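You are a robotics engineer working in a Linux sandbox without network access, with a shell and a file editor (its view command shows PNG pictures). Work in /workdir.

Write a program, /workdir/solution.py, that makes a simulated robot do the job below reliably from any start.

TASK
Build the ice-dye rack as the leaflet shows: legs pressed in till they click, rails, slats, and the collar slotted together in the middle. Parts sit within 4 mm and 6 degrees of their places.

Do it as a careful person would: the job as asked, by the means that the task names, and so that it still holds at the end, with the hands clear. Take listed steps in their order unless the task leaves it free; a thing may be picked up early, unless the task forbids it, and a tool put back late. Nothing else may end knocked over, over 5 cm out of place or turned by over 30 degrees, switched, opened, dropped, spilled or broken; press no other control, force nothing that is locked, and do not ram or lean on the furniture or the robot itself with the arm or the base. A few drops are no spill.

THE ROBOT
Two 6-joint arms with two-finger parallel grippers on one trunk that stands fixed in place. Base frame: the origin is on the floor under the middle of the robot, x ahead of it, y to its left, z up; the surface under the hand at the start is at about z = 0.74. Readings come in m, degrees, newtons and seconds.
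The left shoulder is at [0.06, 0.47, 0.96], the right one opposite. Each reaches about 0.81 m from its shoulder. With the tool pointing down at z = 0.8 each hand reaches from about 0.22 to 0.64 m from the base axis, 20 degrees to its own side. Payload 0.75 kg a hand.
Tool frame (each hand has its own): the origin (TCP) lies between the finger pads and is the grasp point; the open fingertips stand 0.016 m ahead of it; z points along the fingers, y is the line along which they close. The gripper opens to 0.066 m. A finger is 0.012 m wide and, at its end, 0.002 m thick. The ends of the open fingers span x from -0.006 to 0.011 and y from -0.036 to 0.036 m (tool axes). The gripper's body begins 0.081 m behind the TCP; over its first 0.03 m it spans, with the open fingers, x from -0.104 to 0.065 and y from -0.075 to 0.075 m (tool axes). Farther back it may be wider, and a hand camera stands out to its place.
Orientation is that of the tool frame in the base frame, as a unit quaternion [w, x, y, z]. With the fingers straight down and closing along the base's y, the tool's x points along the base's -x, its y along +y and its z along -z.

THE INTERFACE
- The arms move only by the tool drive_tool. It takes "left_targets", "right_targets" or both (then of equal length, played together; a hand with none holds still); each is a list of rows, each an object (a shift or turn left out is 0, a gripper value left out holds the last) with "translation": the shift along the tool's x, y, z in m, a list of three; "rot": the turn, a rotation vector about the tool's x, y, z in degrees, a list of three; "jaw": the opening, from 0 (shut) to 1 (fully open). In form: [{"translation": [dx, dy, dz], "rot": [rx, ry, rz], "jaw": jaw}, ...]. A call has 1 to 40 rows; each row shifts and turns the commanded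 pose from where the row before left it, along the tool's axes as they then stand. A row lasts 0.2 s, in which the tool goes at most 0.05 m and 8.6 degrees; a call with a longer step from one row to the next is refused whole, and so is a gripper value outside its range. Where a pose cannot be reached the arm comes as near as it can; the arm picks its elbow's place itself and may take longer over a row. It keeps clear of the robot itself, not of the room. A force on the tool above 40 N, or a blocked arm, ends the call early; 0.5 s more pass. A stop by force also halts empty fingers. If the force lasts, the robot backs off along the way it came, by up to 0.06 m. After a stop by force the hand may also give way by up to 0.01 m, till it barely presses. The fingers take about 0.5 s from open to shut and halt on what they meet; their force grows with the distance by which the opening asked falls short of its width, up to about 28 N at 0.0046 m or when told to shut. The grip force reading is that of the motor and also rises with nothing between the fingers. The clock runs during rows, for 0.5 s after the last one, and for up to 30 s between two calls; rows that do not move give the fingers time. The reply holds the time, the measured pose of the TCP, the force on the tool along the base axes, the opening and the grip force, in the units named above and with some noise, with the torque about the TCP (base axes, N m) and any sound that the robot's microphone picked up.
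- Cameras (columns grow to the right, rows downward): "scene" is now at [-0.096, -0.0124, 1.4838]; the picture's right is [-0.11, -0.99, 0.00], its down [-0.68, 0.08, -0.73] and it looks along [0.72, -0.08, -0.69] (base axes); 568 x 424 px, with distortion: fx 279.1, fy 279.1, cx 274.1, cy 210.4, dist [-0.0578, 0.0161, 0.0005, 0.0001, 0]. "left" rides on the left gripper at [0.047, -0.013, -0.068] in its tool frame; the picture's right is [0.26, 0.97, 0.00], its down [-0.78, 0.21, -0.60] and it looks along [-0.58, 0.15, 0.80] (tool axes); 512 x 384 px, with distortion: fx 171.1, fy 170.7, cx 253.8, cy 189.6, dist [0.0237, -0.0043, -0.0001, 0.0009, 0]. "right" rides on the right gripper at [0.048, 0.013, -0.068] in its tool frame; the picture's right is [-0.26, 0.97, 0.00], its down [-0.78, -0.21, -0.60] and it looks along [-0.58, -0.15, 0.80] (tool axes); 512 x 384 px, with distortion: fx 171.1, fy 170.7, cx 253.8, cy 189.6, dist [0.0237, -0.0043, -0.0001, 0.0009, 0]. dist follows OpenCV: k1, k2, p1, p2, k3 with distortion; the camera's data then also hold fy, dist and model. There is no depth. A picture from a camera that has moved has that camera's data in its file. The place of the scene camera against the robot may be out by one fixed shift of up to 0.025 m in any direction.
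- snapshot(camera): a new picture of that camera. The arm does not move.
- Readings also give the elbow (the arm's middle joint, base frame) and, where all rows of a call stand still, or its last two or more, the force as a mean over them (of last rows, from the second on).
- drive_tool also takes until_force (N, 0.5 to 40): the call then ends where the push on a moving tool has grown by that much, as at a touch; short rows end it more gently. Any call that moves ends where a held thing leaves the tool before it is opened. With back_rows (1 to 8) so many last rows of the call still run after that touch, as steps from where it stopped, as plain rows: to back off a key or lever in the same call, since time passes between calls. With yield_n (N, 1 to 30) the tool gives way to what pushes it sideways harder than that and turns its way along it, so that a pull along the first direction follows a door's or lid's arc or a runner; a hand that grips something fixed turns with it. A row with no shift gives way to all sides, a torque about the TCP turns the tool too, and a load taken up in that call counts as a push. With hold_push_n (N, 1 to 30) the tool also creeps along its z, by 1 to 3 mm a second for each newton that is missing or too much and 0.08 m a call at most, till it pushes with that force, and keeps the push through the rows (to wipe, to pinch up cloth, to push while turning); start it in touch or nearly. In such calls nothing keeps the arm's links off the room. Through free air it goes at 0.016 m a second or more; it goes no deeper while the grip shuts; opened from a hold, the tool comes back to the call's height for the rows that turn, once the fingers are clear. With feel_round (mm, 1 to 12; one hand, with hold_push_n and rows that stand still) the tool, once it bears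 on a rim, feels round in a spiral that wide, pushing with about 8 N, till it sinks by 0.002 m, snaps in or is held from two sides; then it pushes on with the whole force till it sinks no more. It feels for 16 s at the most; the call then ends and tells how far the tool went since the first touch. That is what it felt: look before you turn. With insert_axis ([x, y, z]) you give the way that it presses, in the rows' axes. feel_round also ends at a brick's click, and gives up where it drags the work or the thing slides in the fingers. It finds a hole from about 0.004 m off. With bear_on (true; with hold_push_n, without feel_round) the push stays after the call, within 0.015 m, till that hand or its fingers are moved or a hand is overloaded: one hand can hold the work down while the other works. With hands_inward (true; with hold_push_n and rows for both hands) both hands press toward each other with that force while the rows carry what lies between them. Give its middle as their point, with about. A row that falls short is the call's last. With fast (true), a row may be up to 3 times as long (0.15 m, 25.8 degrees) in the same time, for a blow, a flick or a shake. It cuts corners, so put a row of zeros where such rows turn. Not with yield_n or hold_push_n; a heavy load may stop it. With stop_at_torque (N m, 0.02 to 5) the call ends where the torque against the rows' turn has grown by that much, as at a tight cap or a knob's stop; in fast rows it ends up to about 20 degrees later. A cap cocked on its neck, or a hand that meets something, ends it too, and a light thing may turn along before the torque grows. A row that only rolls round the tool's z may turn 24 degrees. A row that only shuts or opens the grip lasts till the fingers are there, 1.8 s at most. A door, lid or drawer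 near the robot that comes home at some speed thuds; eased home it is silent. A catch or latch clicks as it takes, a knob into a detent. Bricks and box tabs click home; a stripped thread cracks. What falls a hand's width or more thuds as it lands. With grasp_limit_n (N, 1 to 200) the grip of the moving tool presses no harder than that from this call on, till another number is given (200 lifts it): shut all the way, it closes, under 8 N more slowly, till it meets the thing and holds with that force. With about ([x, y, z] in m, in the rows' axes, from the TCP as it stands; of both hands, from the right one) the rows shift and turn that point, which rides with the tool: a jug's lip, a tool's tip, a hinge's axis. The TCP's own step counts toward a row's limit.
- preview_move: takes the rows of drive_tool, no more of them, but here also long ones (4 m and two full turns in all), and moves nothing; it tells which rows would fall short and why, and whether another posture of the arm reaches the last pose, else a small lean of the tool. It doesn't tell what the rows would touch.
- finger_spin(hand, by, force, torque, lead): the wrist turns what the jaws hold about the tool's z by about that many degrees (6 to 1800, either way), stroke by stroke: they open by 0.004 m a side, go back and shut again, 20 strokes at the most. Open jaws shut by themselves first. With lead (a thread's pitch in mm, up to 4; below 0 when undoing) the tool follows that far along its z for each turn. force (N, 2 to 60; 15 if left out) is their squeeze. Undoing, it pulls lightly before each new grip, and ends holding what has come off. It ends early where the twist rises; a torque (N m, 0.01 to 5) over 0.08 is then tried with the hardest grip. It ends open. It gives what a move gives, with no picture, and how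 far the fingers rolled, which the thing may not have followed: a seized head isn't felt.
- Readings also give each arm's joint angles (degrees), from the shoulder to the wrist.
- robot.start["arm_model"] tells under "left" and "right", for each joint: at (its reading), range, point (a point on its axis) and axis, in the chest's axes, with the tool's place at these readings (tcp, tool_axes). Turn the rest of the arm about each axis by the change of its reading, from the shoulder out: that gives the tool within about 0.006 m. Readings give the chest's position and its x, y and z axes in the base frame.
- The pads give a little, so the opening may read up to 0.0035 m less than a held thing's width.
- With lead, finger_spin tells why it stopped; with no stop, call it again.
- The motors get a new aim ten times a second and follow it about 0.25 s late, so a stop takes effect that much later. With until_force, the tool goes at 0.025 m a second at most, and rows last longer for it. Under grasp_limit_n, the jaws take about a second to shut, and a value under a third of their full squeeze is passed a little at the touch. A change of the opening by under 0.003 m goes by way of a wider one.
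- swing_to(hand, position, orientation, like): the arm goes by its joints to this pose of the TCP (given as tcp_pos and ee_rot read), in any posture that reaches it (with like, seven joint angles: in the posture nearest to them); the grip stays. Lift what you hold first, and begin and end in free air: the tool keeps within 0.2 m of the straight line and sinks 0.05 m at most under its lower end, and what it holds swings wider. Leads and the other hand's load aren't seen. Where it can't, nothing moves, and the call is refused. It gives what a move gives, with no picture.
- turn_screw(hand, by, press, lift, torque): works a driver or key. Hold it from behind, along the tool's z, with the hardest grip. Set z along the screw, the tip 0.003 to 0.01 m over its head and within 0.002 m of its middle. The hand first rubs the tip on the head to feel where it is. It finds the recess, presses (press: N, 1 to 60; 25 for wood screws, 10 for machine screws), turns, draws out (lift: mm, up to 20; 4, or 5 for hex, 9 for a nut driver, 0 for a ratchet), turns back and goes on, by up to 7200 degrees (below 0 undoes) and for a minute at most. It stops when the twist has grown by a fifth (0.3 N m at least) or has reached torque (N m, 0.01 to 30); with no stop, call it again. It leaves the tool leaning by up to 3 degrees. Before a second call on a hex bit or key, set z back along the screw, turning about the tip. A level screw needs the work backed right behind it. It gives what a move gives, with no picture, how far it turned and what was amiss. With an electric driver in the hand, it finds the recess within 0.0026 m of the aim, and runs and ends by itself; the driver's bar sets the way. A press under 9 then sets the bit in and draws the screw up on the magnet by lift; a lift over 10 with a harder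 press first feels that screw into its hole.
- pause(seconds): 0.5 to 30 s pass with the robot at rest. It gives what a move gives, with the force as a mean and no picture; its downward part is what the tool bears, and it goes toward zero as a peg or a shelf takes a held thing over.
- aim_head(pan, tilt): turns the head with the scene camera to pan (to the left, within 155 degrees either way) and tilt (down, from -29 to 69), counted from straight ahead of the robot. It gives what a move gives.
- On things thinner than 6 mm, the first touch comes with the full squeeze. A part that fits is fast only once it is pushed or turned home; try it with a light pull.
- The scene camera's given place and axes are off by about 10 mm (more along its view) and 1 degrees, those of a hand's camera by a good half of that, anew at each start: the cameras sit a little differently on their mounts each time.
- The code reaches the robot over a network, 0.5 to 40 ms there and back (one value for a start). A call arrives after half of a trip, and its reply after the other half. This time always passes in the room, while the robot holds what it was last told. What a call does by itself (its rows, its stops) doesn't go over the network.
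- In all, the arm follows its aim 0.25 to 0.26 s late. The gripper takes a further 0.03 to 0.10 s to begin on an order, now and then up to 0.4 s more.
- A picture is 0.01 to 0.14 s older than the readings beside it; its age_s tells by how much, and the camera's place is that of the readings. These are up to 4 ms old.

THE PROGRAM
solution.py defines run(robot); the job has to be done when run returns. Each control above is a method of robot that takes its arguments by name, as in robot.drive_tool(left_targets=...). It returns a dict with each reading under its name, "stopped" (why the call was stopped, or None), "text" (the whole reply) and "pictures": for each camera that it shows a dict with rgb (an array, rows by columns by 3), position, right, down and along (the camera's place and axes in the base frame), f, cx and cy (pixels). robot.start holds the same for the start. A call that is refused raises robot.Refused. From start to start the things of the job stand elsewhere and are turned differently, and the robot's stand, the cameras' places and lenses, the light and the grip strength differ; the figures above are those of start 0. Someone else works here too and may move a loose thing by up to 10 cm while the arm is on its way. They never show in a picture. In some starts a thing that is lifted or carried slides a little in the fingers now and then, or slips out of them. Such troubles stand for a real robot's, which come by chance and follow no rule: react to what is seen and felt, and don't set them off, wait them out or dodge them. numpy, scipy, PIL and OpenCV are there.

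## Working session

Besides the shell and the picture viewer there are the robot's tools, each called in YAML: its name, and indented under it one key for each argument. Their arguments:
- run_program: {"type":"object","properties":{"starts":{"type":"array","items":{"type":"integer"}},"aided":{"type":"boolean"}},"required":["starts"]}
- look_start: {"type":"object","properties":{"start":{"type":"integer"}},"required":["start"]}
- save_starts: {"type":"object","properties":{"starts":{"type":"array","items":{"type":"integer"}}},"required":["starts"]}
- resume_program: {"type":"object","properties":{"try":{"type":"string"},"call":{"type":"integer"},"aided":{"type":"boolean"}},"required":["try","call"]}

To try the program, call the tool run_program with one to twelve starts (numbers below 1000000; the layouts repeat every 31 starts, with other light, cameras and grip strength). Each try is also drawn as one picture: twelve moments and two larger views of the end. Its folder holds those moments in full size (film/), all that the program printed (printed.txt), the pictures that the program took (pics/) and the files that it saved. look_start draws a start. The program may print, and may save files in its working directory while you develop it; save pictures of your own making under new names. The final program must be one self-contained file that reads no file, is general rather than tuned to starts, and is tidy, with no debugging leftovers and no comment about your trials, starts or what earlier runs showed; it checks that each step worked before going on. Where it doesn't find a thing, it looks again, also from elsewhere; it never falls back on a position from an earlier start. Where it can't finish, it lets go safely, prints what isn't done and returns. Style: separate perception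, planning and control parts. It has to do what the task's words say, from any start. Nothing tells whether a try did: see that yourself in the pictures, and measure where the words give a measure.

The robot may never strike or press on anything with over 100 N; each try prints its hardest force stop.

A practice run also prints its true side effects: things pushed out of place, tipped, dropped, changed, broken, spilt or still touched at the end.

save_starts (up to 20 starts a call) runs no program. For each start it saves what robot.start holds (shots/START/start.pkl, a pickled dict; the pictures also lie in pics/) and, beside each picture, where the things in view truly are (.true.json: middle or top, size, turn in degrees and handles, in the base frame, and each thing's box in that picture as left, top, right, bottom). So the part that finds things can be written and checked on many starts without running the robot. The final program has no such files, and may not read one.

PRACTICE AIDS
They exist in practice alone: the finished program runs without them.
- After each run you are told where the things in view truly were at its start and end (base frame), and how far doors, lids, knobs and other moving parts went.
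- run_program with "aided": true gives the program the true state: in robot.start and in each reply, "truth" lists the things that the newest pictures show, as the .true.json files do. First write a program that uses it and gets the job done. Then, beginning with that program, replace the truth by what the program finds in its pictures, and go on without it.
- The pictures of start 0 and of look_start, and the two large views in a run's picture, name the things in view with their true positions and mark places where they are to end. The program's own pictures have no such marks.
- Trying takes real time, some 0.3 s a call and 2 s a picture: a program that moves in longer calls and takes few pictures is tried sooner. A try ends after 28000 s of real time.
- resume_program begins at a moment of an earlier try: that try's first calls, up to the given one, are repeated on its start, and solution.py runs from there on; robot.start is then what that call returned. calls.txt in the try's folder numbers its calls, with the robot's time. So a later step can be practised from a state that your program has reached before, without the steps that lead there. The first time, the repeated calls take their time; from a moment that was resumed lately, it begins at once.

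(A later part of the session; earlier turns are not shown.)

View /workdir/tmp/s0.png

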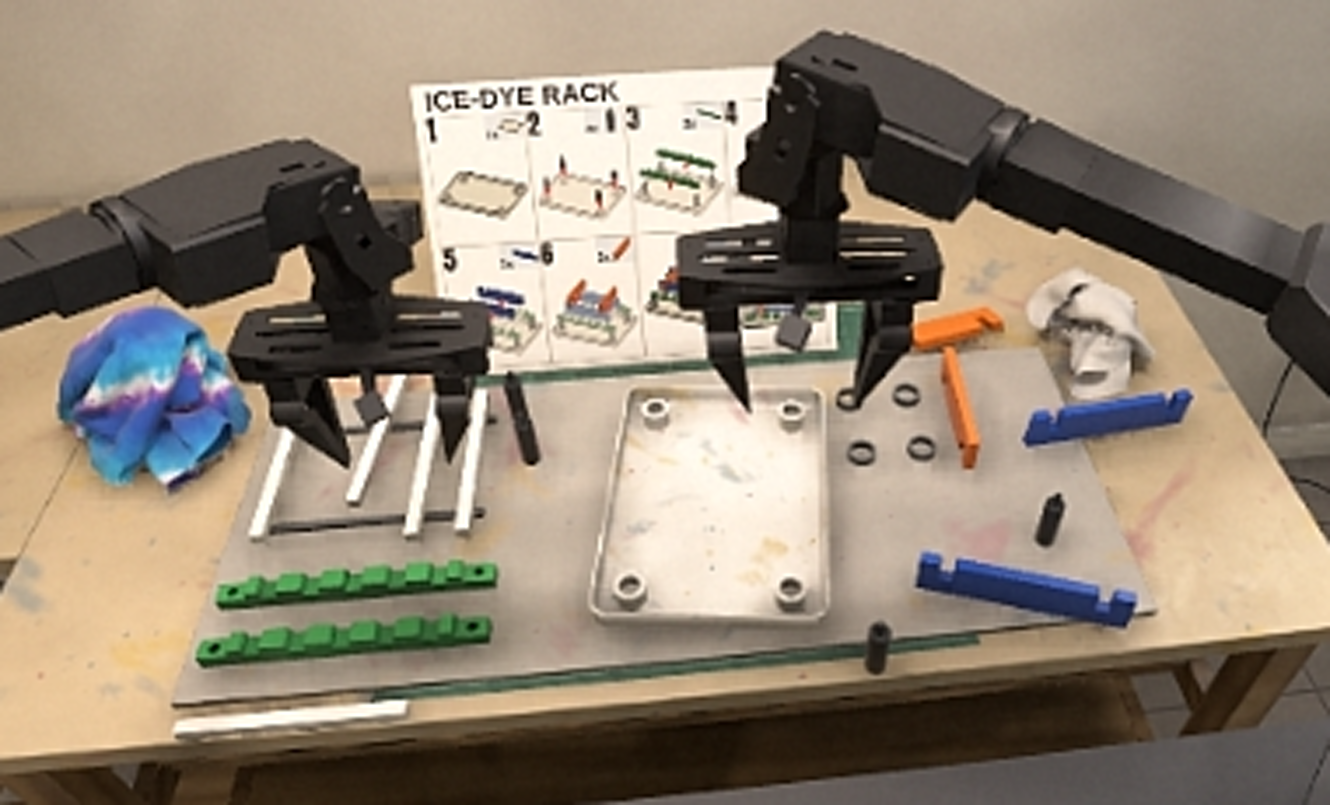

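View /workdir/tmp/s1.png

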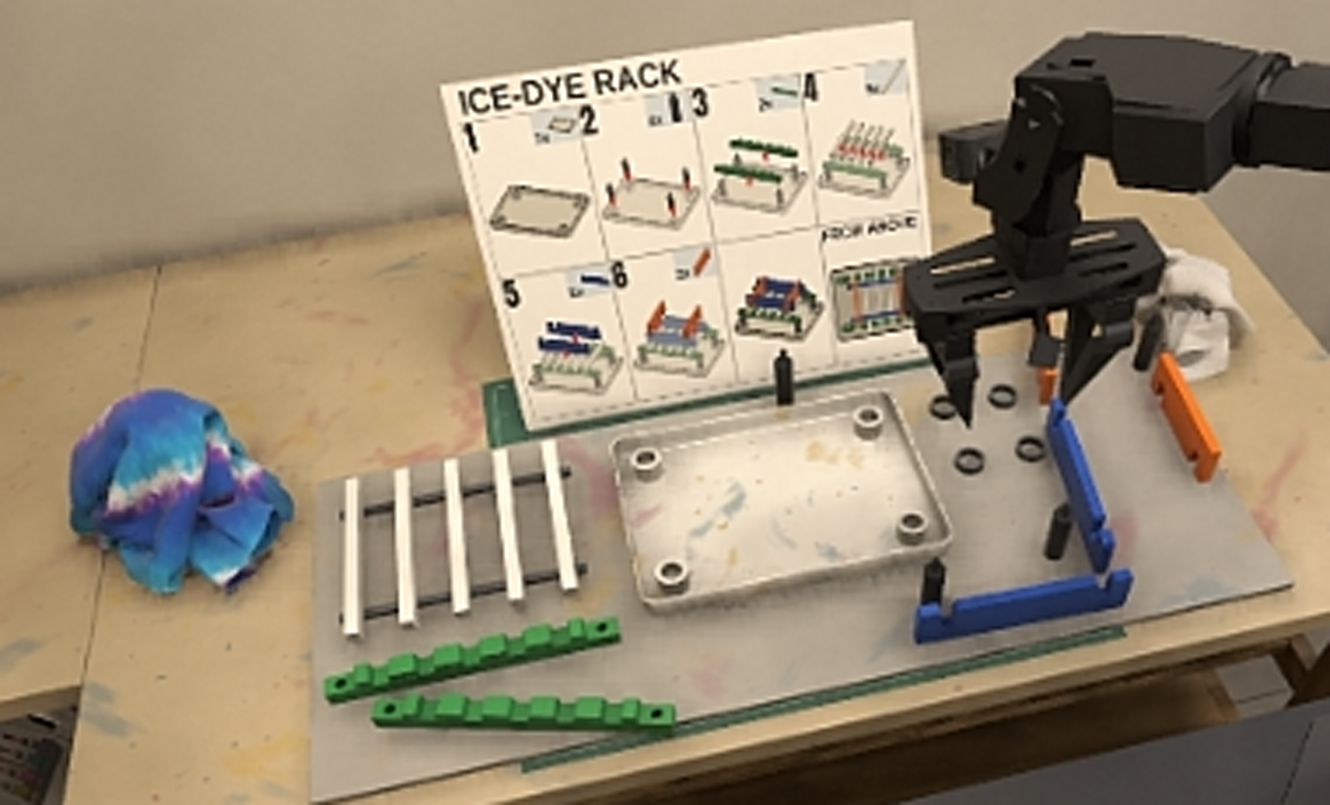

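```bash
cd /workdir; grep -E "==|pan" tmp/table.txt | paste - - | awk '{print}' | sed 's/  */ /g' | cut -c1-200; echo; grep -E "==|tilt +([1-9][0-9]+|[1-9]) " tmp/table.txt | sed 's/ L \[.*//' 
```

```text
== start 0 L [0.3728, 0.1893, 0.9813] R [0.345, -0.0793, 1.0344] head [-6.4, 43.4] 16	 drip pan [0.485, -0.026, 0.761] yaw 173 tilt 0 z [0.749, 0.773] 
== start 1 L [0.299, 0.4702, 1.037] R [0.3705, -0.2725, 0.9816] head [-14.0, 55.6] 16	 drip pan [0.527, -0.135, 0.761] yaw -90 tilt 0 z [0.749, 0.773] 
== start 2 L [0.3133, 0.1661, 1.0477] R [0.2778, -0.0832, 1.0532] head [3.7, 45.9] 16	 drip pan [0.469, 0.048, 0.761] yaw 179 tilt 0 z [0.749, 0.773] 
== start 3 L [0.2841, 0.0588, 1.0654] R [0.3736, -0.1874, 0.9809] head [0.8, 41.6] 16	 drip pan [0.477, -0.035, 0.761] yaw -90 tilt 0 z [0.749, 0.773] 
== start 4 L [0.346, 0.0761, 1.0143] R [0.3567, -0.2176, 1.0575] head [-3.6, 48.3] 16	 drip pan [0.551, -0.012, 0.761] yaw -87 tilt 0 z [0.749, 0.773] 
== start 5 L [0.3238, 0.1432, 0.9951] R [0.3189, -0.154, 1.0499] head [1.6, 47.4] 16	 drip pan [0.464, -0.046, 0.761] yaw -101 tilt 0 z [0.749, 0.773] 
== start 6 L [0.2985, 0.4699, 1.0375] R [0.343, -0.2398, 1.0636] head [-22.0, 52.0] 16	 drip pan [0.528, -0.135, 0.761] yaw -90 tilt 0 z [0.749, 0.773] 
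== start 7 L [0.3275, 0.1352, 1.0014] R [0.3882, -0.155, 0.9612] head [-4.3, 48.5] 16	 drip pan [0.516, -0.004, 0.761] yaw -87 tilt 0 z [0.749, 0.773] 
== start 8 L [0.338, 0.1053, 1.0068] R [0.3591, -0.2143, 1.0009] head [-10.3, 56.5] 16	 drip pan [0.477, -0.035, 0.761] yaw -90 tilt 0 z [0.749, 0.773] 
== start 9 L [0.2993, 0.4698, 1.0373] R [0.3272, -0.2608, 1.0405] head [-1.7, 55.0] 16	 drip pan [0.477, -0.135, 0.761] yaw -90 tilt 0 z [0.749, 0.773] 
== start 10 L [0.3138, 0.1643, 1.0783] R [0.3394, -0.1001, 1.0267] head [1.2, 39.7] 16	 drip pan [0.439, -0.035, 0.761] yaw 2 tilt 0 z [0.749, 0.773] 
== start 11 L [0.3314, 0.1257, 1.0561] R [0.3515, -0.2274, 1.0355] head [5.3, 59.4] 16	 drip pan [0.478, -0.035, 0.761] yaw -90 tilt 0 z [0.749, 0.773] 
== start 12 L [0.3876, 0.1565, 0.9589] R [0.3686, -0.1975, 0.9807] head [1.6, 44.9] 16	 drip pan [0.527, -0.035, 0.761] yaw -90 tilt 0 z [0.749, 0.773] 
== start 13 L [0.3378, 0.1056, 0.9809] R [0.3444, -0.238, 1.0651] head [-10.4, 47.4] 16	 drip pan [0.464, -0.116, 0.761] yaw 174 tilt 0 z [0.749, 0.773] 
== start 14 L [0.2769, 0.0881, 1.0742] R [0.4119, -0.2821, 1.0552] head [-3.4, 47.2] 16	 drip pan [0.408, -0.061, 0.761] yaw 167 tilt 0 z [0.749, 0.773] 
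== start 15 L [0.3517, 0.0407, 1.0013] R [0.3542, -0.223, 1.0693] head [-0.8, 45.2] 16	 drip pan [0.528, -0.085, 0.761] yaw -90 tilt 0 z [0.749, 0.773] 
== start 16 L [0.3351, 0.1139, 1.0327] R [0.2603, -0.1286, 1.0818] head [7.8, 59.8] 16	 drip pan [0.527, 0.015, 0.761] yaw -90 tilt 0 z [0.749, 0.773] 
== start 17 L [0.3339, 0.1179, 1.0163] R [0.3208, -0.1505, 1.0408] head [0.0, 39.3] 16	 drip pan [0.527, 0.015, 0.761] yaw -90 tilt 0 z [0.749, 0.773] 
== start 18 L [0.2841, 0.059, 1.0833] R [0.3101, -0.1713, 1.0857] head [-13.3, 44.8] 16	 drip pan [0.577, -0.085, 0.761] yaw -90 tilt 0 z [0.749, 0.773] 
== start 19 L [0.2822, 0.068, 1.0581] R [0.3511, -0.2277, 1.0485] head [5.7, 48.5] 16	 drip pan [0.528, -0.035, 0.761] yaw -90 tilt 0 z [0.749, 0.773] 
== start 20 L [0.3395, 0.0995, 0.9949] R [0.3473, -0.2349, 1.078] head [-10.6, 49.1] 16	 drip pan [0.436, -0.068, 0.761] yaw -2 tilt 0 z [0.749, 0.773] 
== start 21 L [0.2992, 0.4701, 1.0373] R [0.3243, -0.3433, 1.0144] head [-12.3, 49.6] 16	 drip pan [0.441, -0.161, 0.761] yaw -5 tilt 0 z [0.749, 0.773] 
== start 22 L [0.3291, 0.1303, 1.039] R [0.3284, -0.1331, 0.9857] head [9.3, 45.4] 16	 drip pan [0.527, 0.015, 0.761] yaw -90 tilt 0 z [0.749, 0.773] 
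== start 23 L [0.452, 0.3542, 1.0125] R [0.3422, -0.088, 1.0125] head [10.8, 60.7] 16	 drip pan [0.45, 0.066, 0.761] yaw -89 tilt 0 z [0.749, 0.773] 
== start 24 L [0.3416, 0.0919, 1.0021] R [0.3758, -0.1833, 1.003] head [-1.3, 49.6] 16	 drip pan [0.477, -0.035, 0.761] yaw -90 tilt 0 z [0.749, 0.773] 
== start 25 L [0.2855, 0.0522, 1.0635] R [0.3913, -0.2696, 1.0219] head [-20.6, 48.6] 16	 drip pan [0.477, -0.085, 0.761] yaw -90 tilt 0 z [0.749, 0.773] 
== start 26 L [0.3333, 0.1195, 1.0207] R [0.3625, -0.2076, 1.0179] head [-7.3, 43.3] 16	 drip pan [0.478, -0.035, 0.761] yaw -90 tilt 0 z [0.749, 0.773] 
== start 27 L [0.3437, 0.0858, 0.9917] R [0.3705, -0.1945, 1.0169] head [-5.1, 42.0] 16	 drip pan [0.512, -0.065, 0.761] yaw -177 tilt 0 z [0.749, 0.773] 
== start 28 L [0.3965, 0.1322, 0.9588] R [0.3278, -0.1341, 1.0601] head [-0.5, 53.1] 16	 drip pan [0.477, 0.015, 0.761] yaw -90 tilt 0 z [0.749, 0.773] 
== start 29 L [0.3697, 0.196, 1.0073] R [0.3416, -0.092, 0.995] head [-5.7, 54.5] 16	 drip pan [0.527, 0.015, 0.761] yaw -90 tilt 0 z [0.749, 0.773] 
== start 30 L [0.3471, 0.073, 1.0123] R [0.3559, -0.2198, 1.0042] head [-1.1, 58.9] 16	 drip pan [0.478, -0.035, 0.761] yaw -90 tilt 0 z [0.749, 0.773] 

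== start 0
   long collar wall   [0.54, -0.423, 0.767] yaw    99 tilt   4 z [0.74, 0.794] 
   rack slat          [0.607, 0.301, 0.761] yaw   -98 tilt   4 z [0.749, 0.772] 
   short collar wall  [0.708, -0.293, 0.749] yaw   -76 tilt 103 z [0.74, 0.759] 
== start 1
== start 2
   rack leg           [0.709, -0.244, 0.749] yaw    87 tilt  90 z [0.736, 0.761] 
   rack slat          [0.585, 0.413, 0.759] yaw   120 tilt   3 z [0.749, 0.77] 
   short collar wall  [0.533, -0.391, 0.765] yaw    77 tilt   4 z [0.74, 0.79] 
== start 3
== start 4
== start 5
   rack leg           [0.658, -0.344, 0.749] yaw    91 tilt  90 z [0.738, 0.759] 
   rack slat          [0.44, 0.416, 0.752] yaw   158 tilt   4 z [0.74, 0.764] 
== start 6
   rack slat          [0.628, 0.182, 0.76] yaw   -92 tilt   7 z [0.744, 0.777] 
== start 7
   long collar wall   [0.469, -0.414, 0.767] yaw    85 tilt   5 z [0.74, 0.795] 
   rack slat          [0.48, 0.3, 0.76] yaw  -100 tilt   3 z [0.749, 0.771] 
   rack slat          [0.481, 0.354, 0.76] yaw    89 tilt   3 z [0.749, 0.772] 
   short collar wall  [0.571, -0.436, 0.765] yaw   -87 tilt   4 z [0.74, 0.79] 
== start 8
   rack leg           [0.5, -0.481, 0.749] yaw    -1 tilt  90 z [0.736, 0.761] 
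   rack slat          [0.361, 0.151, 0.758] yaw    83 tilt   2 z [0.749, 0.767] 
   rack slat          [0.573, 0.345, 0.761] yaw    91 tilt   7 z [0.744, 0.777] 
   short collar wall  [0.45, -0.462, 0.767] yaw    69 tilt   7 z [0.74, 0.794] 
   short collar wall  [0.652, -0.278, 0.766] yaw  -167 tilt   6 z [0.74, 0.793] 
== start 9
== start 10
   rack slat          [0.488, 0.446, 0.753] yaw    90 tilt  94 z [0.74, 0.766] 
== start 11
   rack slat          [0.609, 0.26, 0.757] yaw    91 tilt   7 z [0.74, 0.773] 
   short collar wall  [0.657, -0.34, 0.745] yaw   -97 tilt  90 z [0.74, 0.75] 
== start 12
   notched rail       [0.425, 0.387, 0.759] yaw    89 tilt   4 z [0.74, 0.778] 
== start 13
   short collar wall  [0.436, -0.529, 0.745] yaw   169 tilt  90 z [0.74, 0.75] 
== start 14
   long collar wall   [0.434, -0.468, 0.767] yaw   126 tilt   5 z [0.74, 0.794] 
   rack slat          [0.49, 0.144, 0.758] yaw   109 tilt   2 z [0.749, 0.767] 
== start 15
   rack slat          [0.67, 0.148, 0.756] yaw   -88 tilt   6 z [0.74, 0.772] 
== start 16
== start 17
   rack slat          [0.64, 0.312, 0.759] yaw   -88 tilt   7 z [0.742, 0.775] 
== start 18
== start 19
   rack leg           [0.707, -0.301, 0.749] yaw   -90 tilt  90 z [0.738, 0.759] 
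   rack slat          [0.574, 0.363, 0.755] yaw     5 tilt  90 z [0.749, 0.761] 
== start 20
   rack leg           [0.663, -0.36, 0.749] yaw   -92 tilt  90 z [0.736, 0.761] 
   rack slat          [0.579, 0.239, 0.76] yaw   -98 tilt   7 z [0.744, 0.777] 
   short collar wall  [0.424, -0.469, 0.765] yaw   153 tilt   4 z [0.74, 0.79] 
== start 21
   rack slat          [0.554, 0.254, 0.759] yaw   -79 tilt   2 z [0.749, 0.769] 
== start 22
== start 23
== start 24
== start 25
   rack leg           [0.494, -0.529, 0.749] yaw  -177 tilt  90 z [0.737, 0.761] 
   short collar wall  [0.641, -0.374, 0.767] yaw   173 tilt   6 z [0.74, 0.794] 
== start 26
   rack slat          [0.444, 0.394, 0.753] yaw   147 tilt   5 z [0.74, 0.767] 
   short collar wall  [0.658, -0.369, 0.745] yaw   -91 tilt  90 z [0.74, 0.75] 
== start 27
== start 28
   rack slat          [0.512, 0.194, 0.759] yaw   102 tilt   2 z [0.749, 0.769] 
   short collar wall  [0.664, -0.284, 0.745] yaw   -83 tilt  90 z [0.74, 0.75] 
== start 29
== start 30
   rack leg           [0.657, -0.323, 0.749] yaw   -87 tilt  90 z [0.736, 0.761] 
```

```bash
cd /workdir; cat > tmp/mont.py <<'E'
import cv2,pickle,numpy as np,json
def proj(p,P):
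    d=np.array(P)-p['position']; x=d@p['right']/(d@p['along']); y=d@p['down']/(d@p['along'])
    return p['cx']+p['f']*x,p['cy']+p['f']*y
ims=[]
for s in range(31):
    d=pickle.load(open(f'shots/{s}/start.pkl','rb'))
    p=d['pictures']['scene']
    u,v=proj(p,[0.5,0,0.75]); u=int(np.clip(u,190,568-190)); v=int(np.clip(v,100,424-100))
    im=p['rgb'][v-100:v+100,u-190:u+190,::-1].copy()
    im=cv2.resize(im,None,fx=1.7,fy=1.7,interpolation=cv2.INTER_CUBIC)
    cv2.putText(im,str(s),(5,25),0,0.9,(0,0,255),2); ims.append(im)
while len(ims)%12: ims.append(ims[0]*0)
for k in range(3):
    g=ims[k*12:k*12+12]
    cv2.imwrite(f'tmp/mont{k}.png',np.vstack([np.hstack(g[i*3:i*3+3]) for i in range(4)]))
E
python3 tmp/mont.py
```

```text
(no output)
```

View /workdir/tmp/mont0.png

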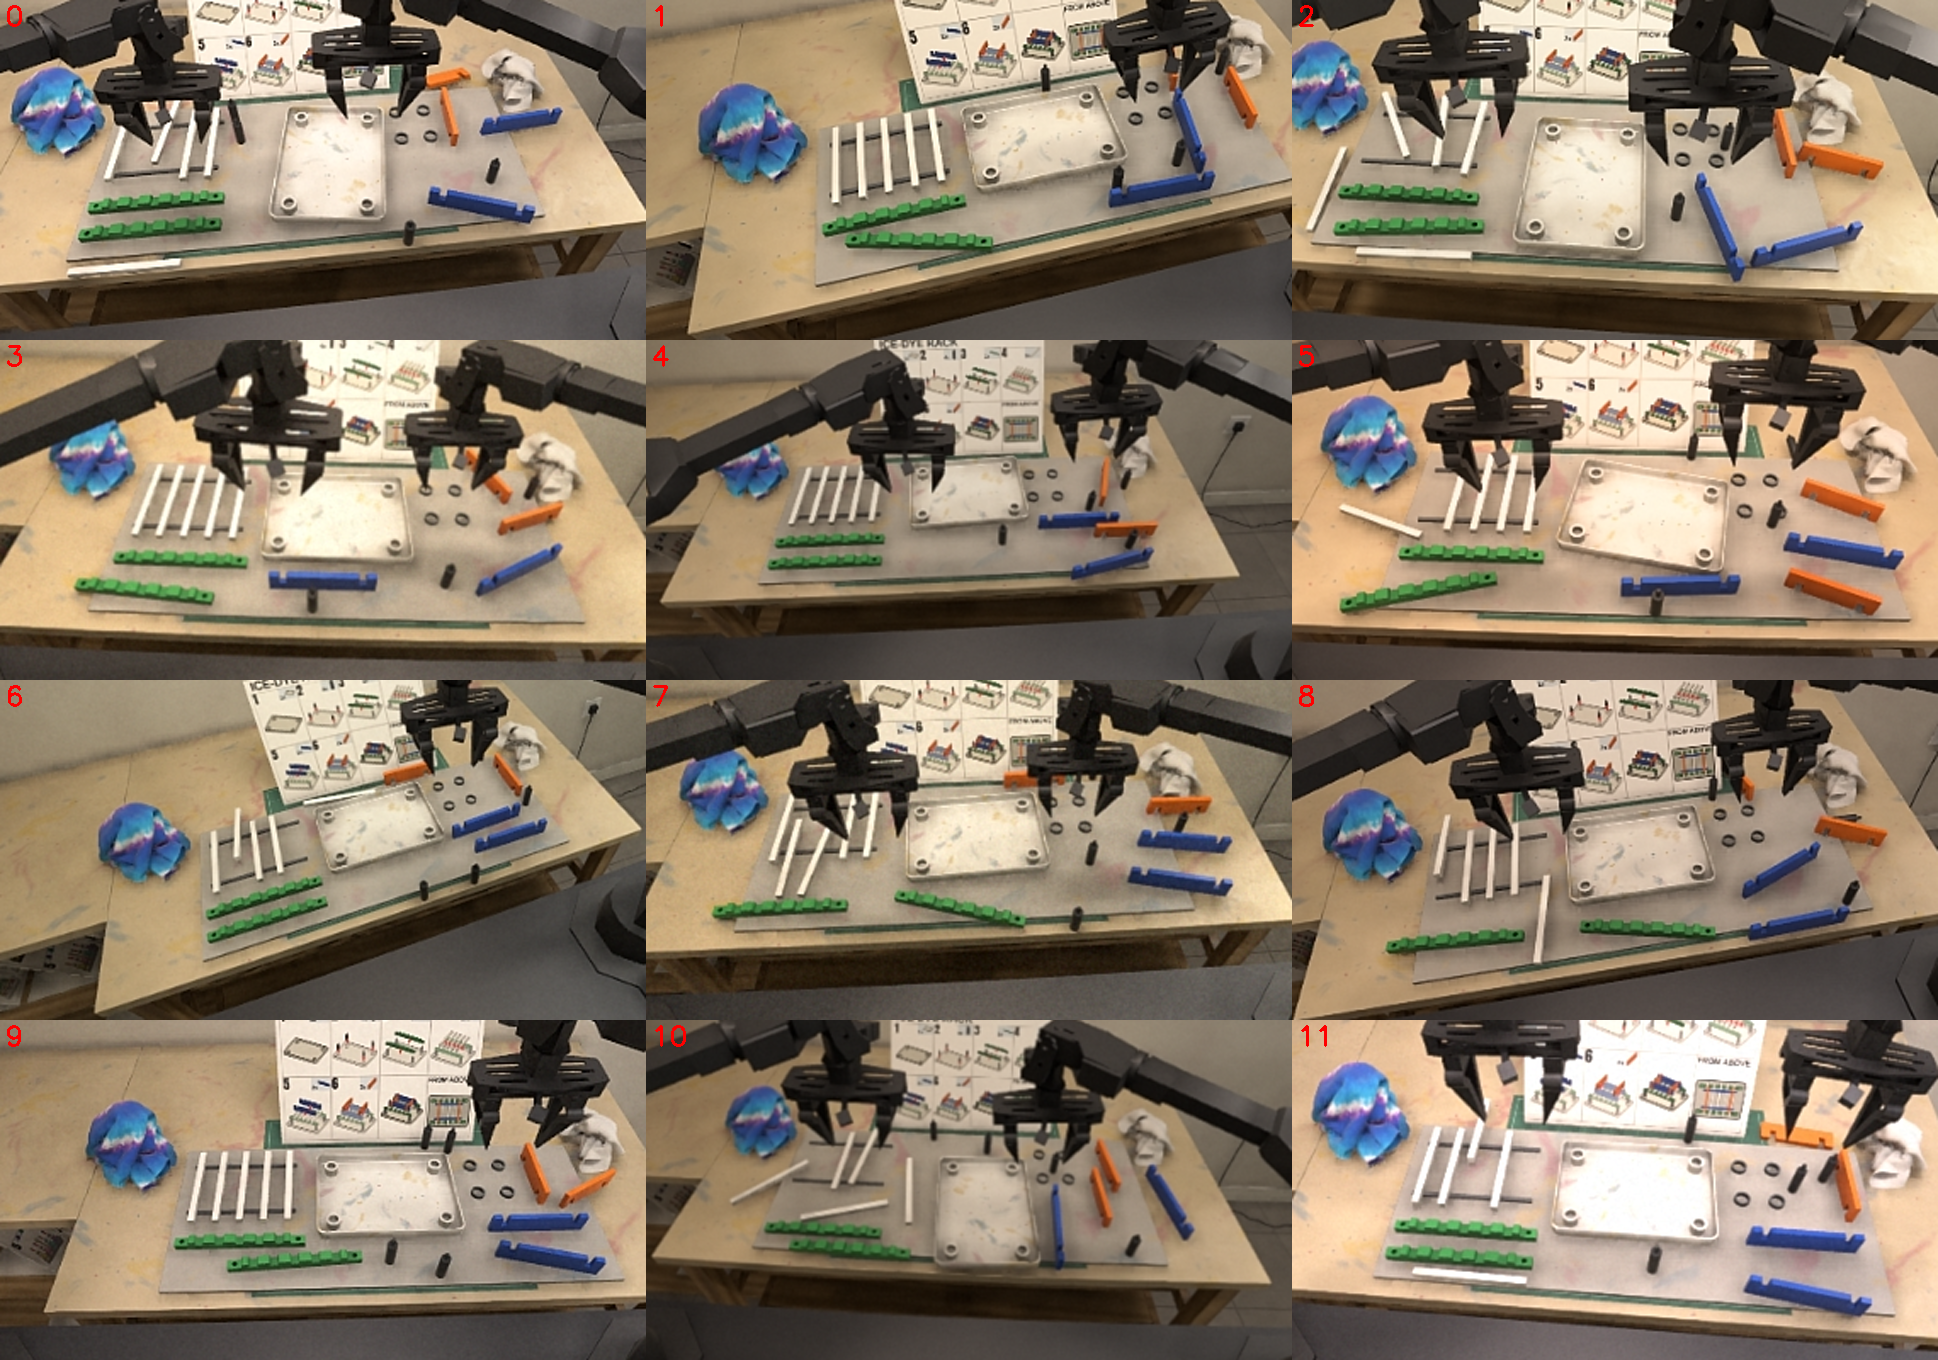

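View /workdir/tmp/mont1.png

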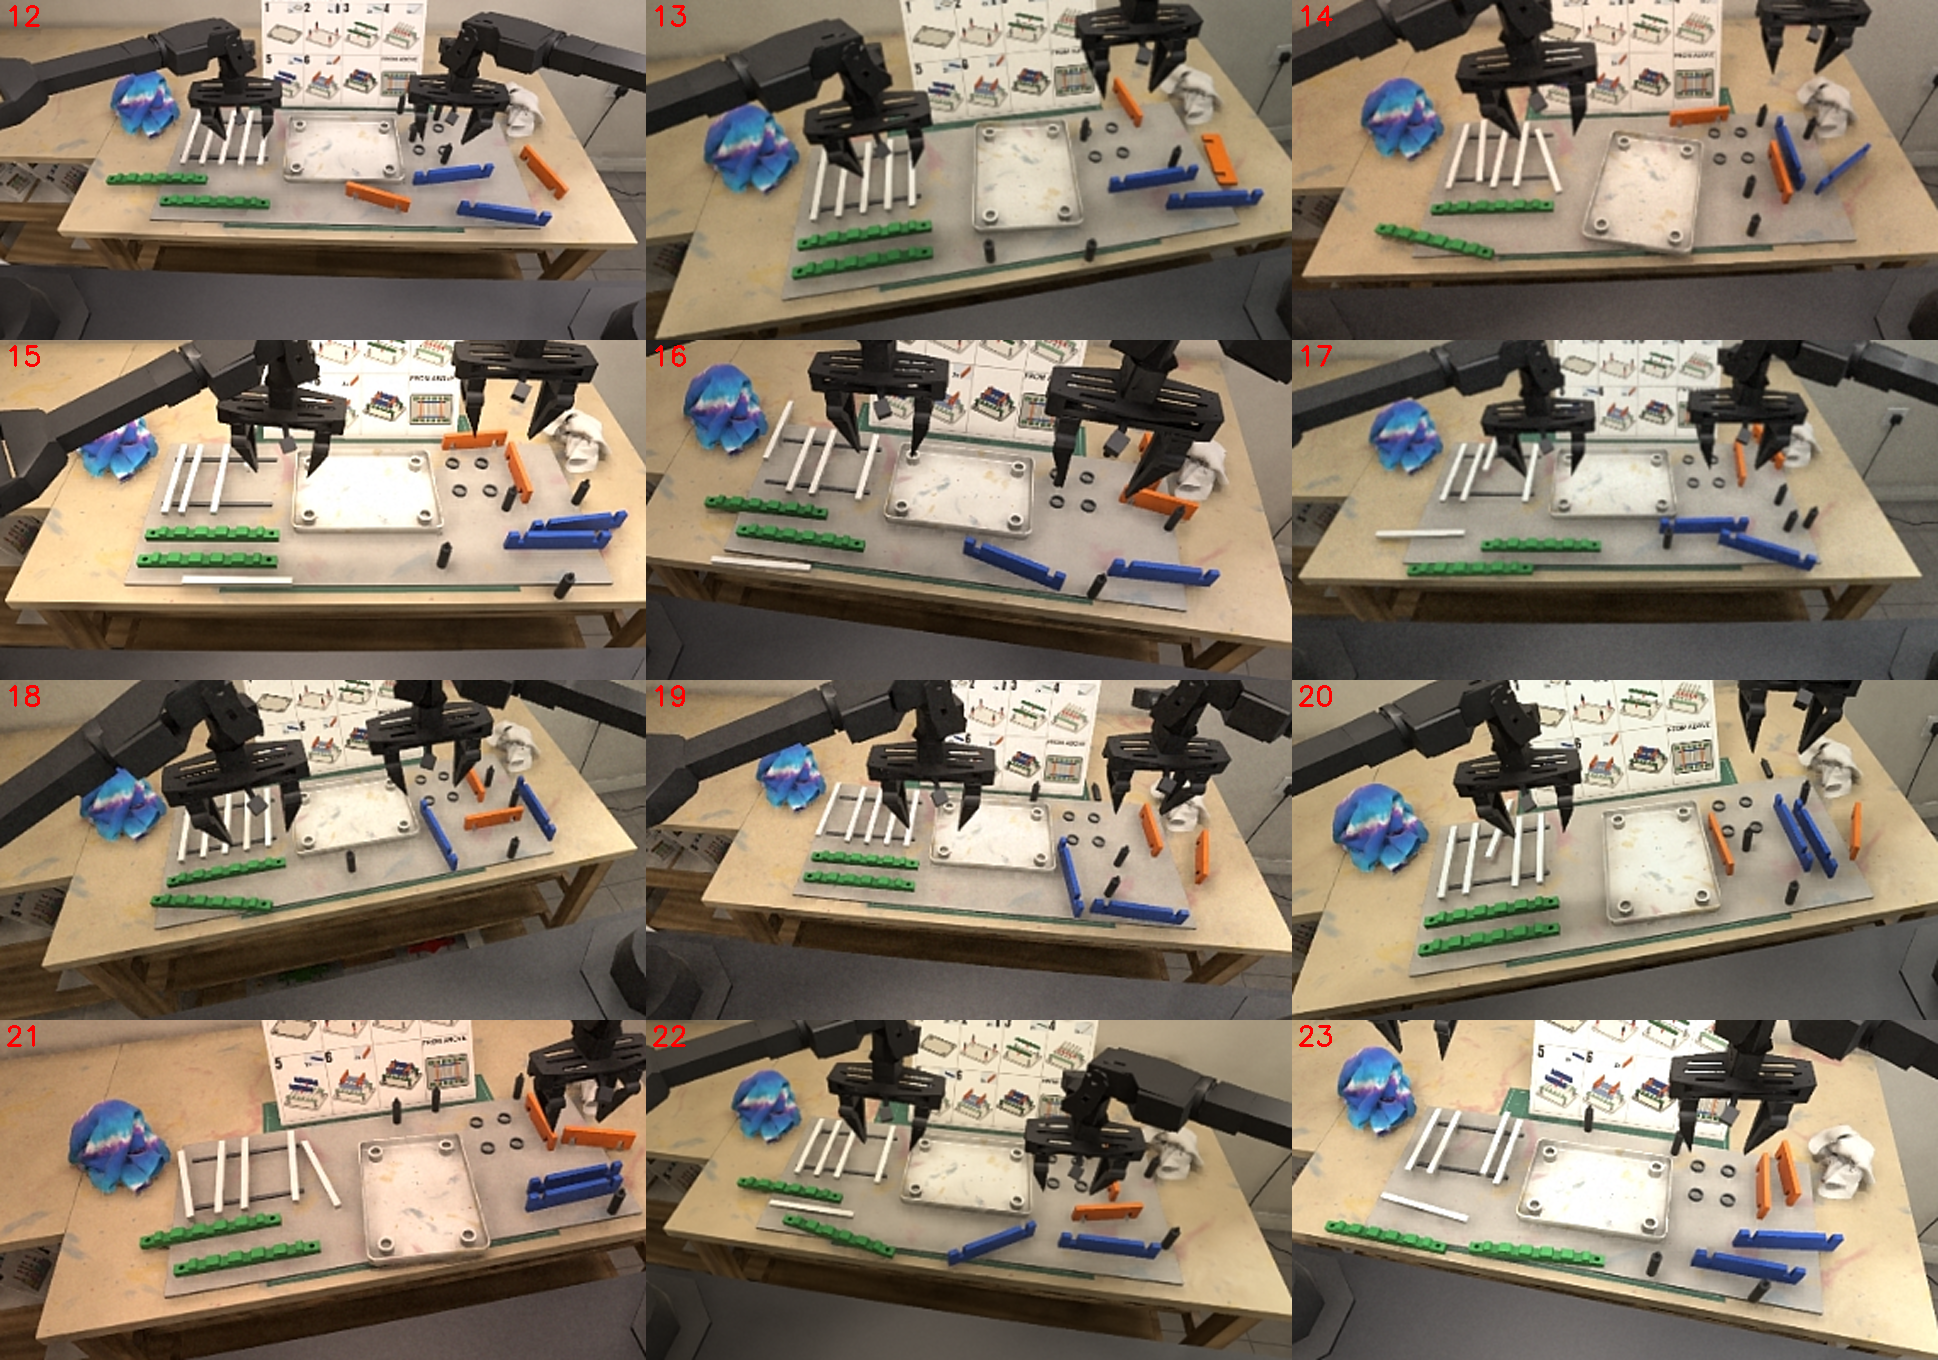

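```bash
cd /workdir; cat > solution.py <<'E'
import numpy as np, time, os, sys, pickle
from scipy.spatial.transform import Rotation as Rot
def q2R(q): return Rot.from_quat([q[1],q[2],q[3],q[0]]).as_matrix()
def R2q(R):
    x,y,z,w=Rot.from_matrix(R).as_quat(); return [w,x,y,z]
DOWN=np.diag([-1.,1,-1])
def down(yaw=0,pitch=0):
    return Rot.from_euler('z',yaw,degrees=True).as_matrix()@Rot.from_euler('y',-pitch,degrees=True).as_matrix()@DOWN
class A:
    def __init__(s,robot): s.r=robot; s.last=robot.start
    def pose(s,h): return np.array(s.last[h+'_tcp_pos']),q2R(s.last[h+'_ee_rot'])
    def go(s,h,p,R,jaw=None,**kw):
        p0,R0=s.pose(h); p=np.array(p,float)
        rv=Rot.from_matrix(R0.T@R).as_rotvec()
        n=int(max(1,np.ceil(np.linalg.norm(p-p0)/0.04),np.ceil(np.degrees(np.linalg.norm(rv))/8)))
        rows=[]; Rc=R0
        for i in range(n):
            row={'translation':list(Rc.T@(p-p0)/n),'rot':list(np.degrees(rv)/n)}
            if jaw is not None: row['jaw']=jaw
            rows.append(row); Rc=Rc@Rot.from_rotvec(rv/n).as_matrix()
        s.last=s.r.drive_tool(**{h+'_targets':rows},**kw)
        p1,R1=s.pose(h)
        print('go',h,p.round(4),'err',((p1-p)*1000).round(1),np.degrees(Rot.from_matrix(R1@R.T).as_rotvec()).round(1),s.last['stopped'],list(s.last.get('pictures',{})),s.last[h+'_ft_force'],'t',s.last['t'])
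    def snap(s,c):
        r=s.r.snapshot(camera=c); return r
def run(robot):
    print(os.getcwd(),sys.version,os.cpu_count(),[x for x in dir(robot) if not x.startswith('_')])
    a=A(robot)
    print(list(robot.start.keys()))
    a.go('right',[0.5,-0.14,0.95],down(0,30))
    print(a.last['text']); print(a.last.keys())
    r=a.snap('right'); print(r['text']); print(r.keys()); print(r.get('truth'))
    # does a zero row hold the command or restart from the reading?
    for i in range(3):
        a.last=robot.drive_tool(right_targets=[{}]); print(a.last['right_tcp_pos'],a.last['right_ee_rot'],a.last['t'])
    for i in range(6):
        a.last=robot.drive_tool(right_targets=[{'translation':[0,0.001,0]}]); print(a.last['right_tcp_pos'],a.last['right_ee_rot'],a.last['t'])
    a.go('right',[0.66,-0.05,0.90],down(0,30)); a.snap('right')
    a.go('right',[0.66,-0.2,0.90],down(0,30)); a.snap('right')
    a.go('right',[0.5,-0.2,0.92],down(0,0))
    a.go('right',[0.45,-0.035,0.82],down(0,0)); a.snap('right')
    a.go('right',[0.35,-0.3,0.92],down(0,0)); a.snap('right')
    r=robot.preview_move(right_targets=[{'translation':[-0.5,0,0]}]); print(r)
    r=robot.aim_head(pan=0,tilt=50); print(r['text'], r.get('pictures',{}).keys())
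E
```

```text
(no output)
```

run_program:
  starts: [1]
  aided: true

```text
start 1: the program ran to its end; ended at 18 s after 22 calls; force stops 0; side effects: none; picture: runs/004_start1/film.png
truly, at the start (base frame, m): drip pan middle [0.527, -0.135, 0.761], turned -90.0 degrees; notched rail middle [0.359, 0.106, 0.76], turned -106.0 degrees; notched rail middle [0.422, 0.14, 0.76], turned -90.0 degrees; rack slat middle [0.557, 0.235, 0.761], turned -90.0 degrees; rack slat middle [0.557, 0.19, 0.761], turned -90.0 degrees; rack slat middle [0.557, 0.145, 0.761], turned -90.0 degrees; rack slat middle [0.557, 0.1, 0.761], turned -90.0 degrees; rack slat middle [0.557, 0.055, 0.761], turned -90.0 degrees; long collar wall middle [0.468, -0.397, 0.769], turned -8.0 degrees; short collar wall middle [0.652, -0.437, 0.769], turned 162.0 degrees; long collar wall middle [0.35, -0.3, 0.769], turned 88.0 degrees; short collar wall middle [0.521, -0.527, 0.769], turned 174.0 degrees; rack leg middle [0.381, -0.232, 0.781], turned -170.0 degrees; rack leg middle [0.656, -0.174, 0.781], turned -127.0 degrees; rack leg middle [0.617, -0.532, 0.781], turned -179.0 degrees; rack leg middle [0.41, -0.354, 0.781], turned 42.0 degrees
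truly, at the end (base frame, m): drip pan middle [0.527, -0.135, 0.761], turned -90.0 degrees; notched rail middle [0.359, 0.106, 0.76], turned -106.0 degrees; notched rail middle [0.422, 0.14, 0.76], turned -90.0 degrees; rack slat middle [0.557, 0.235, 0.761], turned -90.0 degrees; rack slat middle [0.557, 0.19, 0.761], turned -90.0 degrees; rack slat middle [0.557, 0.145, 0.761], turned -90.0 degrees; rack slat middle [0.557, 0.1, 0.761], turned -90.0 degrees; rack slat middle [0.557, 0.055, 0.761], turned -90.0 degrees; long collar wall middle [0.468, -0.397, 0.769], turned -8.0 degrees; short collar wall middle [0.652, -0.437, 0.769], turned 162.0 degrees; long collar wall middle [0.35, -0.3, 0.769], turned 88.0 degrees; short collar wall middle [0.521, -0.527, 0.769], turned 174.0 degrees; rack leg middle [0.381, -0.232, 0.781], turned -170.0 degrees; rack leg middle [0.656, -0.174, 0.781], turned -127.0 degrees; rack leg middle [0.617, -0.532, 0.781], turned -179.0 degrees; rack leg middle [0.41, -0.354, 0.781], turned 42.0 degrees
top_z': [0.755, 0.767]}, {'name': 'rack slat', 'centre': [0.557, 0.19, 0.761], 'size': [0.012, 0.18, 0.012], 'yaw': -90.0, 'tilt': 0, 'foot_top_z': [0.755, 0.767]}, {'name': 'rack slat', 'centre': [0.557, 0.145, 0.761], 'size': [0.012, 0.18, 0.012], 'yaw': -90.0, 'tilt': 0, 'foot_top_z': [0.755, 0.767]}, {'name': 'rack slat', 'centre': [0.557, 0.1, 0.761], 'size': [0.012, 0.18, 0.012], 'yaw': -90.0, 'tilt': 0, 'foot_top_z': [0.755, 0.767]}, {'name': 'rack slat', 'centre': [0.557, 0.055, 0.761], 'size': [0.012, 0.18, 0.012], 'yaw': -90.0, 'tilt': 0, 'foot_top_z': [0.755, 0.767]}, {'name': 'long collar wall', 'centre': [0.468, -0.397, 0.769], 'size': [0.18, 0.01, 0.04], 'yaw': -8.0, 'tilt': 0, 'foot_top_z': [0.749, 0.789]}, {'name': 'short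 collar wall', 'centre': [0.652, -0.437, 0.769], 'size': [0.136, 0.01, 0.04], 'yaw': 162.0, 'tilt': 0, 'foot_top_z': [0.749, 0.789]}, {'name': 'long collar wall', 'centre': [0.35, -0.3, 0.769], 'size': [0.18, 0.01, 0.04], 'yaw': 88.0, 'tilt': 0, 'foot_top_z': [0.749, 0.789]}, {'name': 'short collar wall', 'centre': [0.521, -0.527, 0.769], 'size': [0.136, 0.01, 0.04], 'yaw': 174.0, 'tilt': 0, 'foot_top_z': [0.749, 0.789]}, {'name': 'rack leg', 'centre': [0.381, -0.232, 0.781], 'size': [0.018, 0.018, 0.065], 'yaw': -170.0, 'tilt': 0, 'foot_top_z': [0.749, 0.814]}, {'name': 'rack leg', 'centre': [0.656, -0.174, 0.781], 'size': [0.018, 0.018, 0.065], 'yaw': -127.0, 'tilt': 0, 'foot_top_z': [0.749, 0.814]}, {'name': 'rack leg', 'centre': [0.617, -0.532, 0.781], 'size': [0.018, 0.018, 0.065], 'yaw': -179.0, 'tilt': 0, 'foot_top_z': [0.749, 0.814]}, {'name': 'rack leg', 'centre': [0.41, -0.354, 0.781], 'size': [0.018, 0.018, 0.065], 'yaw': 42.0, 'tilt': 0, 'foot_top_z': [0.749, 0.814]}], 'pictures': {}}
t: 17.9
left_tcp_pos: [0.299, 0.4702, 1.0371]
left_ee_rot: [-0.004, 0.0, 1.0, -0.001]
left_ft_force: [-1.0, -0.7, 0.1]
left_ft_torque: [0.02, -0.02, 0.0]
left_finger_gap: 0.066
left_finger_force: 0.2
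left_joint angles: [-0.1, -22.2, 0.0, 116.7, 0.1, 86.1, -0.2]
left_elbow: [0.002, 0.47, 1.2599]
right_tcp_pos: [0.3491, -0.292, 0.9111]
right_ee_rot: [-0.005, 0.003, 1.0, 0.001]
right_ft_force: [5.3, 2.5, -0.9]
right_ft_torque: [0.06, -0.08, -0.07]
right_finger_gap: 0.066
right_finger_force: 0.1
right_joint angles: [31.4, 3.6, 0.0, 115.3, 0.5, 61.7, 31.5]
right_elbow: [0.1269, -0.429, 1.2561]
chest position: [0.0001, -0.0, 0.9601]
chest axes: [[1.0, 0.0, 0.0], [0.0, 1.0, 0.0], [0.0, 0.0, 1.0]]
head pan, tilt: [0.1, 49.9] dict_keys([])
```

```bash
cd /workdir; ls runs/004_start1 runs/004_start1/*/; cut -c1-330 runs/004_start1/printed.txt | grep -v "^left_\|^chest" | head -90; cat runs/004_start1/calls.txt | cut -c1-200
```

```text
runs/004_start1:
calls.txt
film
film.png
pics
printed.txt
solution.py

runs/004_start1/film/:
00_0s.png
01_0s.png
02_5s.png
03_5s.png
04_5s.png
05_11s.png
06_11s.png
07_17s.png
08_17s.png
09_17s.png
10_18s.png
11_18s.png

runs/004_start1/pics/:
000_left.json
000_left.png
000_right.json
000_right.png
000_scene.json
000_scene.png
002_right.json
002_right.png
014_right.json
014_right.png
017_right.json
017_right.png
020_right.json
020_right.png
023_right.json
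023_right.png
/workdir/runs/004_start1 3.13.15 (main, Aug  5 2026, 12:25:43) [GCC 15.3.0] 2 ['Refused', 'start']
['stopped', 'text', 't', 'left_tcp_pos', 'left_ee_rot', 'left_ft_force', 'left_ft_torque', 'left_finger_gap', 'left_finger_force', 'left_joint angles', 'left_elbow', 'right_tcp_pos', 'right_ee_rot', 'right_ft_force', 'right_ft_torque', 'right_finger_gap', 'right_finger_force', 'right_joint angles', 'right_elbow', 'chest position
go right [ 0.5  -0.14  0.95] err [-0.7 -2.3 -0.1] [ 0.1  0.7 -0.2] None [] [-4.7, -4.6, -0.7] t 1.5
t: 1.5
right_tcp_pos: [0.4993, -0.1423, 0.9499]
right_ee_rot: [0.253, 0.002, 0.967, 0.0]
right_ft_force: [-4.7, -4.6, -0.7]
right_ft_torque: [-0.06, 0.08, -0.08]
right_finger_gap: 0.066
right_finger_force: 0.0
right_joint angles: [43.9, 25.9, 0.0, 79.5, -24.5, 55.3, 54.7]
right_elbow: [0.193, -0.3419, 1.204]
right joints allow a turn about the tool's z of: [120.0, -230.0]
head pan, tilt: [-14.0, 55.6]
dict_keys(['stopped', 'text', 't', 'left_tcp_pos', 'left_ee_rot', 'left_ft_force', 'left_ft_torque', 'left_finger_gap', 'left_finger_force', 'left_joint angles', 'left_elbow', 'right_tcp_pos', 'right_ee_rot', 'right_ft_force', 'right_ft_torque', 'right_finger_gap', 'right_finger_force', 'right_joint angles', 'right_elbow', "righ
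taken
dict_keys(['stopped', 'text', 'taken', 'truth', 'pictures'])
[{'name': 'drip pan', 'centre': [0.527, -0.135, 0.761], 'size': [0.27, 0.2, 0.024], 'yaw': -90.0, 'tilt': 0, 'foot_top_z': [0.749, 0.773]}, {'name': 'notched rail', 'centre': [0.359, 0.106, 0.76], 'size': [0.236, 0.018, 0.022], 'yaw': -106.0, 'tilt': 0, 'foot_top_z': [0.749, 0.771]}, {'name': 'notched rail', 'centre': [0.422, 0.
[0.501, -0.1413, 0.9509] [0.257, 0.001, 0.966, -0.001] 2.3
[0.5011, -0.1411, 0.951] [0.257, 0.001, 0.966, -0.001] 3.0
[0.5012, -0.1409, 0.9512] [0.257, 0.001, 0.966, -0.001] 3.7
[0.5008, -0.1403, 0.9507] [0.257, 0.002, 0.966, 0.0] 4.5
[0.5008, -0.1395, 0.9512] [0.258, 0.001, 0.966, 0.0] 5.2
[0.4999, -0.1382, 0.9514] [0.258, 0.0, 0.966, 0.001] 5.9
[0.4999, -0.1381, 0.9515] [0.258, 0.0, 0.966, 0.001] 6.6
[0.4999, -0.1369, 0.9512] [0.258, 0.0, 0.966, 0.001] 7.3
[0.4999, -0.1367, 0.9513] [0.258, 0.0, 0.966, 0.001] 8.1
go right [ 0.66 -0.05  0.9 ] err [-58.3 -25.4  21.7] [ 0.4 -0.5  0.1] None [] [-3.7, -3.5, 0.1] t 9.7
go right [ 0.66 -0.2   0.9 ] err [ -2.9  -4.6 -26.5] [-1.1  2.3 -0.3] None [] [12.2, 6.7, -1.6] t 11.1
go right [ 0.5  -0.2   0.92] err [ 5.4 -1.9  3.4] [-0.2 -1.3  0. ] None [] [8.8, 3.6, 1.3] t 12.7
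go right [ 0.45  -0.035  0.82 ] err [-0.8 -0.2 17.5] [ 0.6 -0.9  0.5] None [] [-7.1, -9.3, 0.1] t 14.5
go right [ 0.35 -0.3   0.92] err [-0.3  9.1 -8.6] [ 0.2  0.6 -0.3] None [] [4.1, 2.9, -1.0] t 16.7
{'stopped': None, 'text': 'right hand would fall short: row 1 (row 1: the arm is stretched; short by 0.228 m and 0.0 degrees; no clear posture reaches the last pose from here)', 'right hand would fall short': 'row 1 (row 1: the arm is stretched; short by 0.228 m and 0.0 degrees; no clear posture reaches the last pose from here)'
t: 17.9
right_tcp_pos: [0.3491, -0.292, 0.9111]
right_ee_rot: [-0.005, 0.003, 1.0, 0.001]
right_ft_force: [5.3, 2.5, -0.9]
right_ft_torque: [0.06, -0.08, -0.07]
right_finger_gap: 0.066
right_finger_force: 0.1
right_joint angles: [31.4, 3.6, 0.0, 115.3, 0.5, 61.7, 31.5]
right_elbow: [0.1269, -0.429, 1.2561]
head pan, tilt: [0.1, 49.9] dict_keys([])
1 1.5 s drive_tool
2 1.6 s snapshot
3 2.3 s drive_tool
4 3.0 s drive_tool
5 3.7 s drive_tool
6 4.5 s drive_tool
7 5.2 s drive_tool
8 5.9 s drive_tool
9 6.6 s drive_tool
10 7.3 s drive_tool
11 8.1 s drive_tool
12 9.7 s drive_tool
13 9.7 s snapshot
14 11.1 s drive_tool
15 11.2 s snapshot
16 12.7 s drive_tool
17 14.5 s drive_tool
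18 14.5 s snapshot
19 16.7 s drive_tool
20 16.7 s snapshot
21 16.7 s preview_move
22 17.9 s aim_head
```

View /workdir/runs/004_start1/film.png

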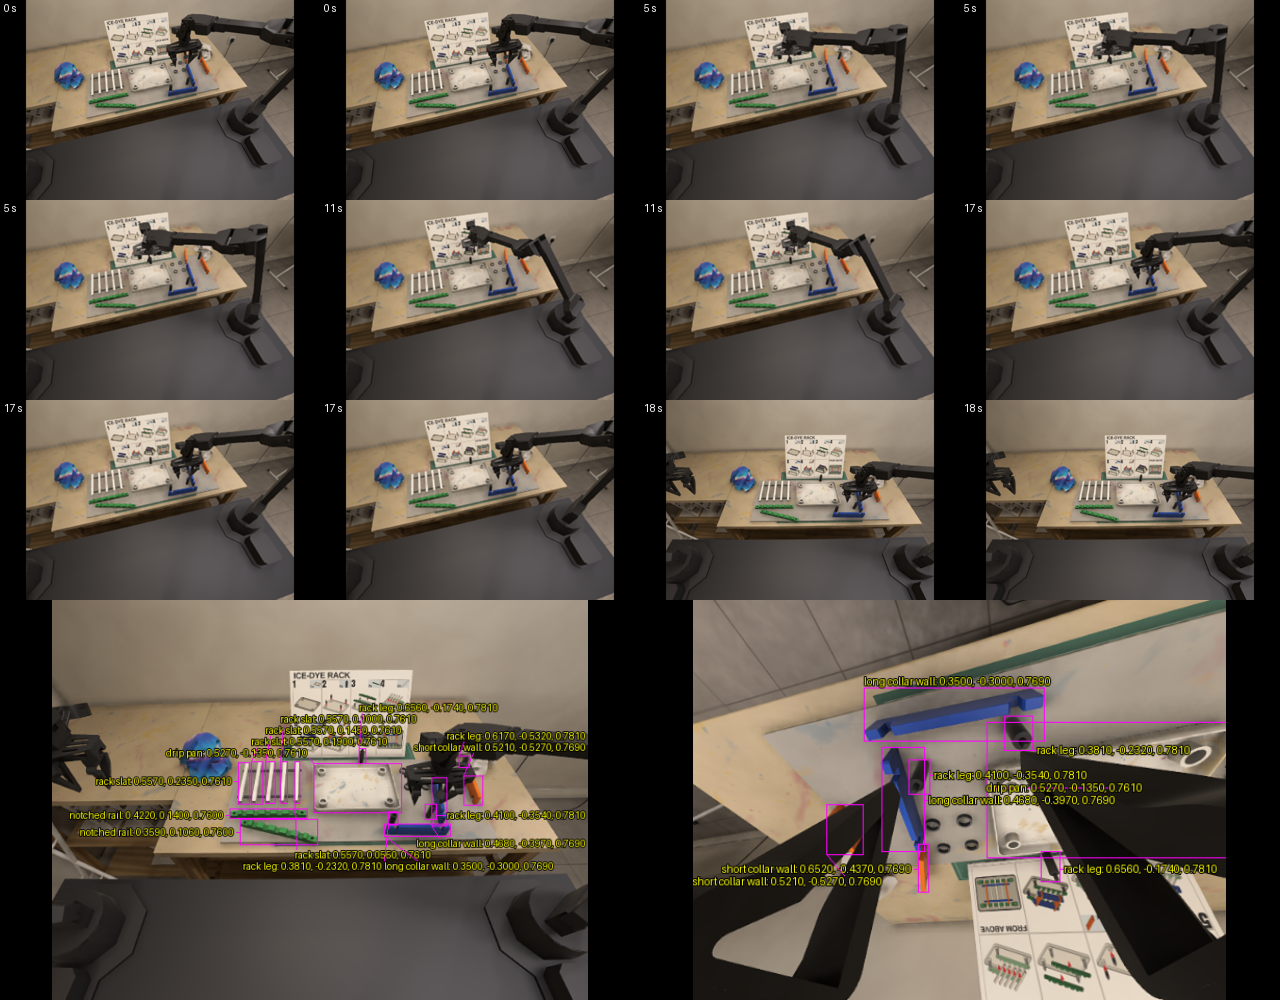

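```bash
cd /workdir; python3 -c "
import cv2,numpy as np
ims=[cv2.imread(f'runs/004_start1/pics/{n}_right.png')[::-1,::-1] for n in ('014','017','020','002')]
ims=[cv2.resize(i,None,fx=1.8,fy=1.8,interpolation=cv2.INTER_CUBIC) for i in ims]
cv2.imwrite('tmp/a.png',np.vstack([np.hstack(ims[:2]),np.hstack(ims[2:])]))"
```

```text
(no output)
```

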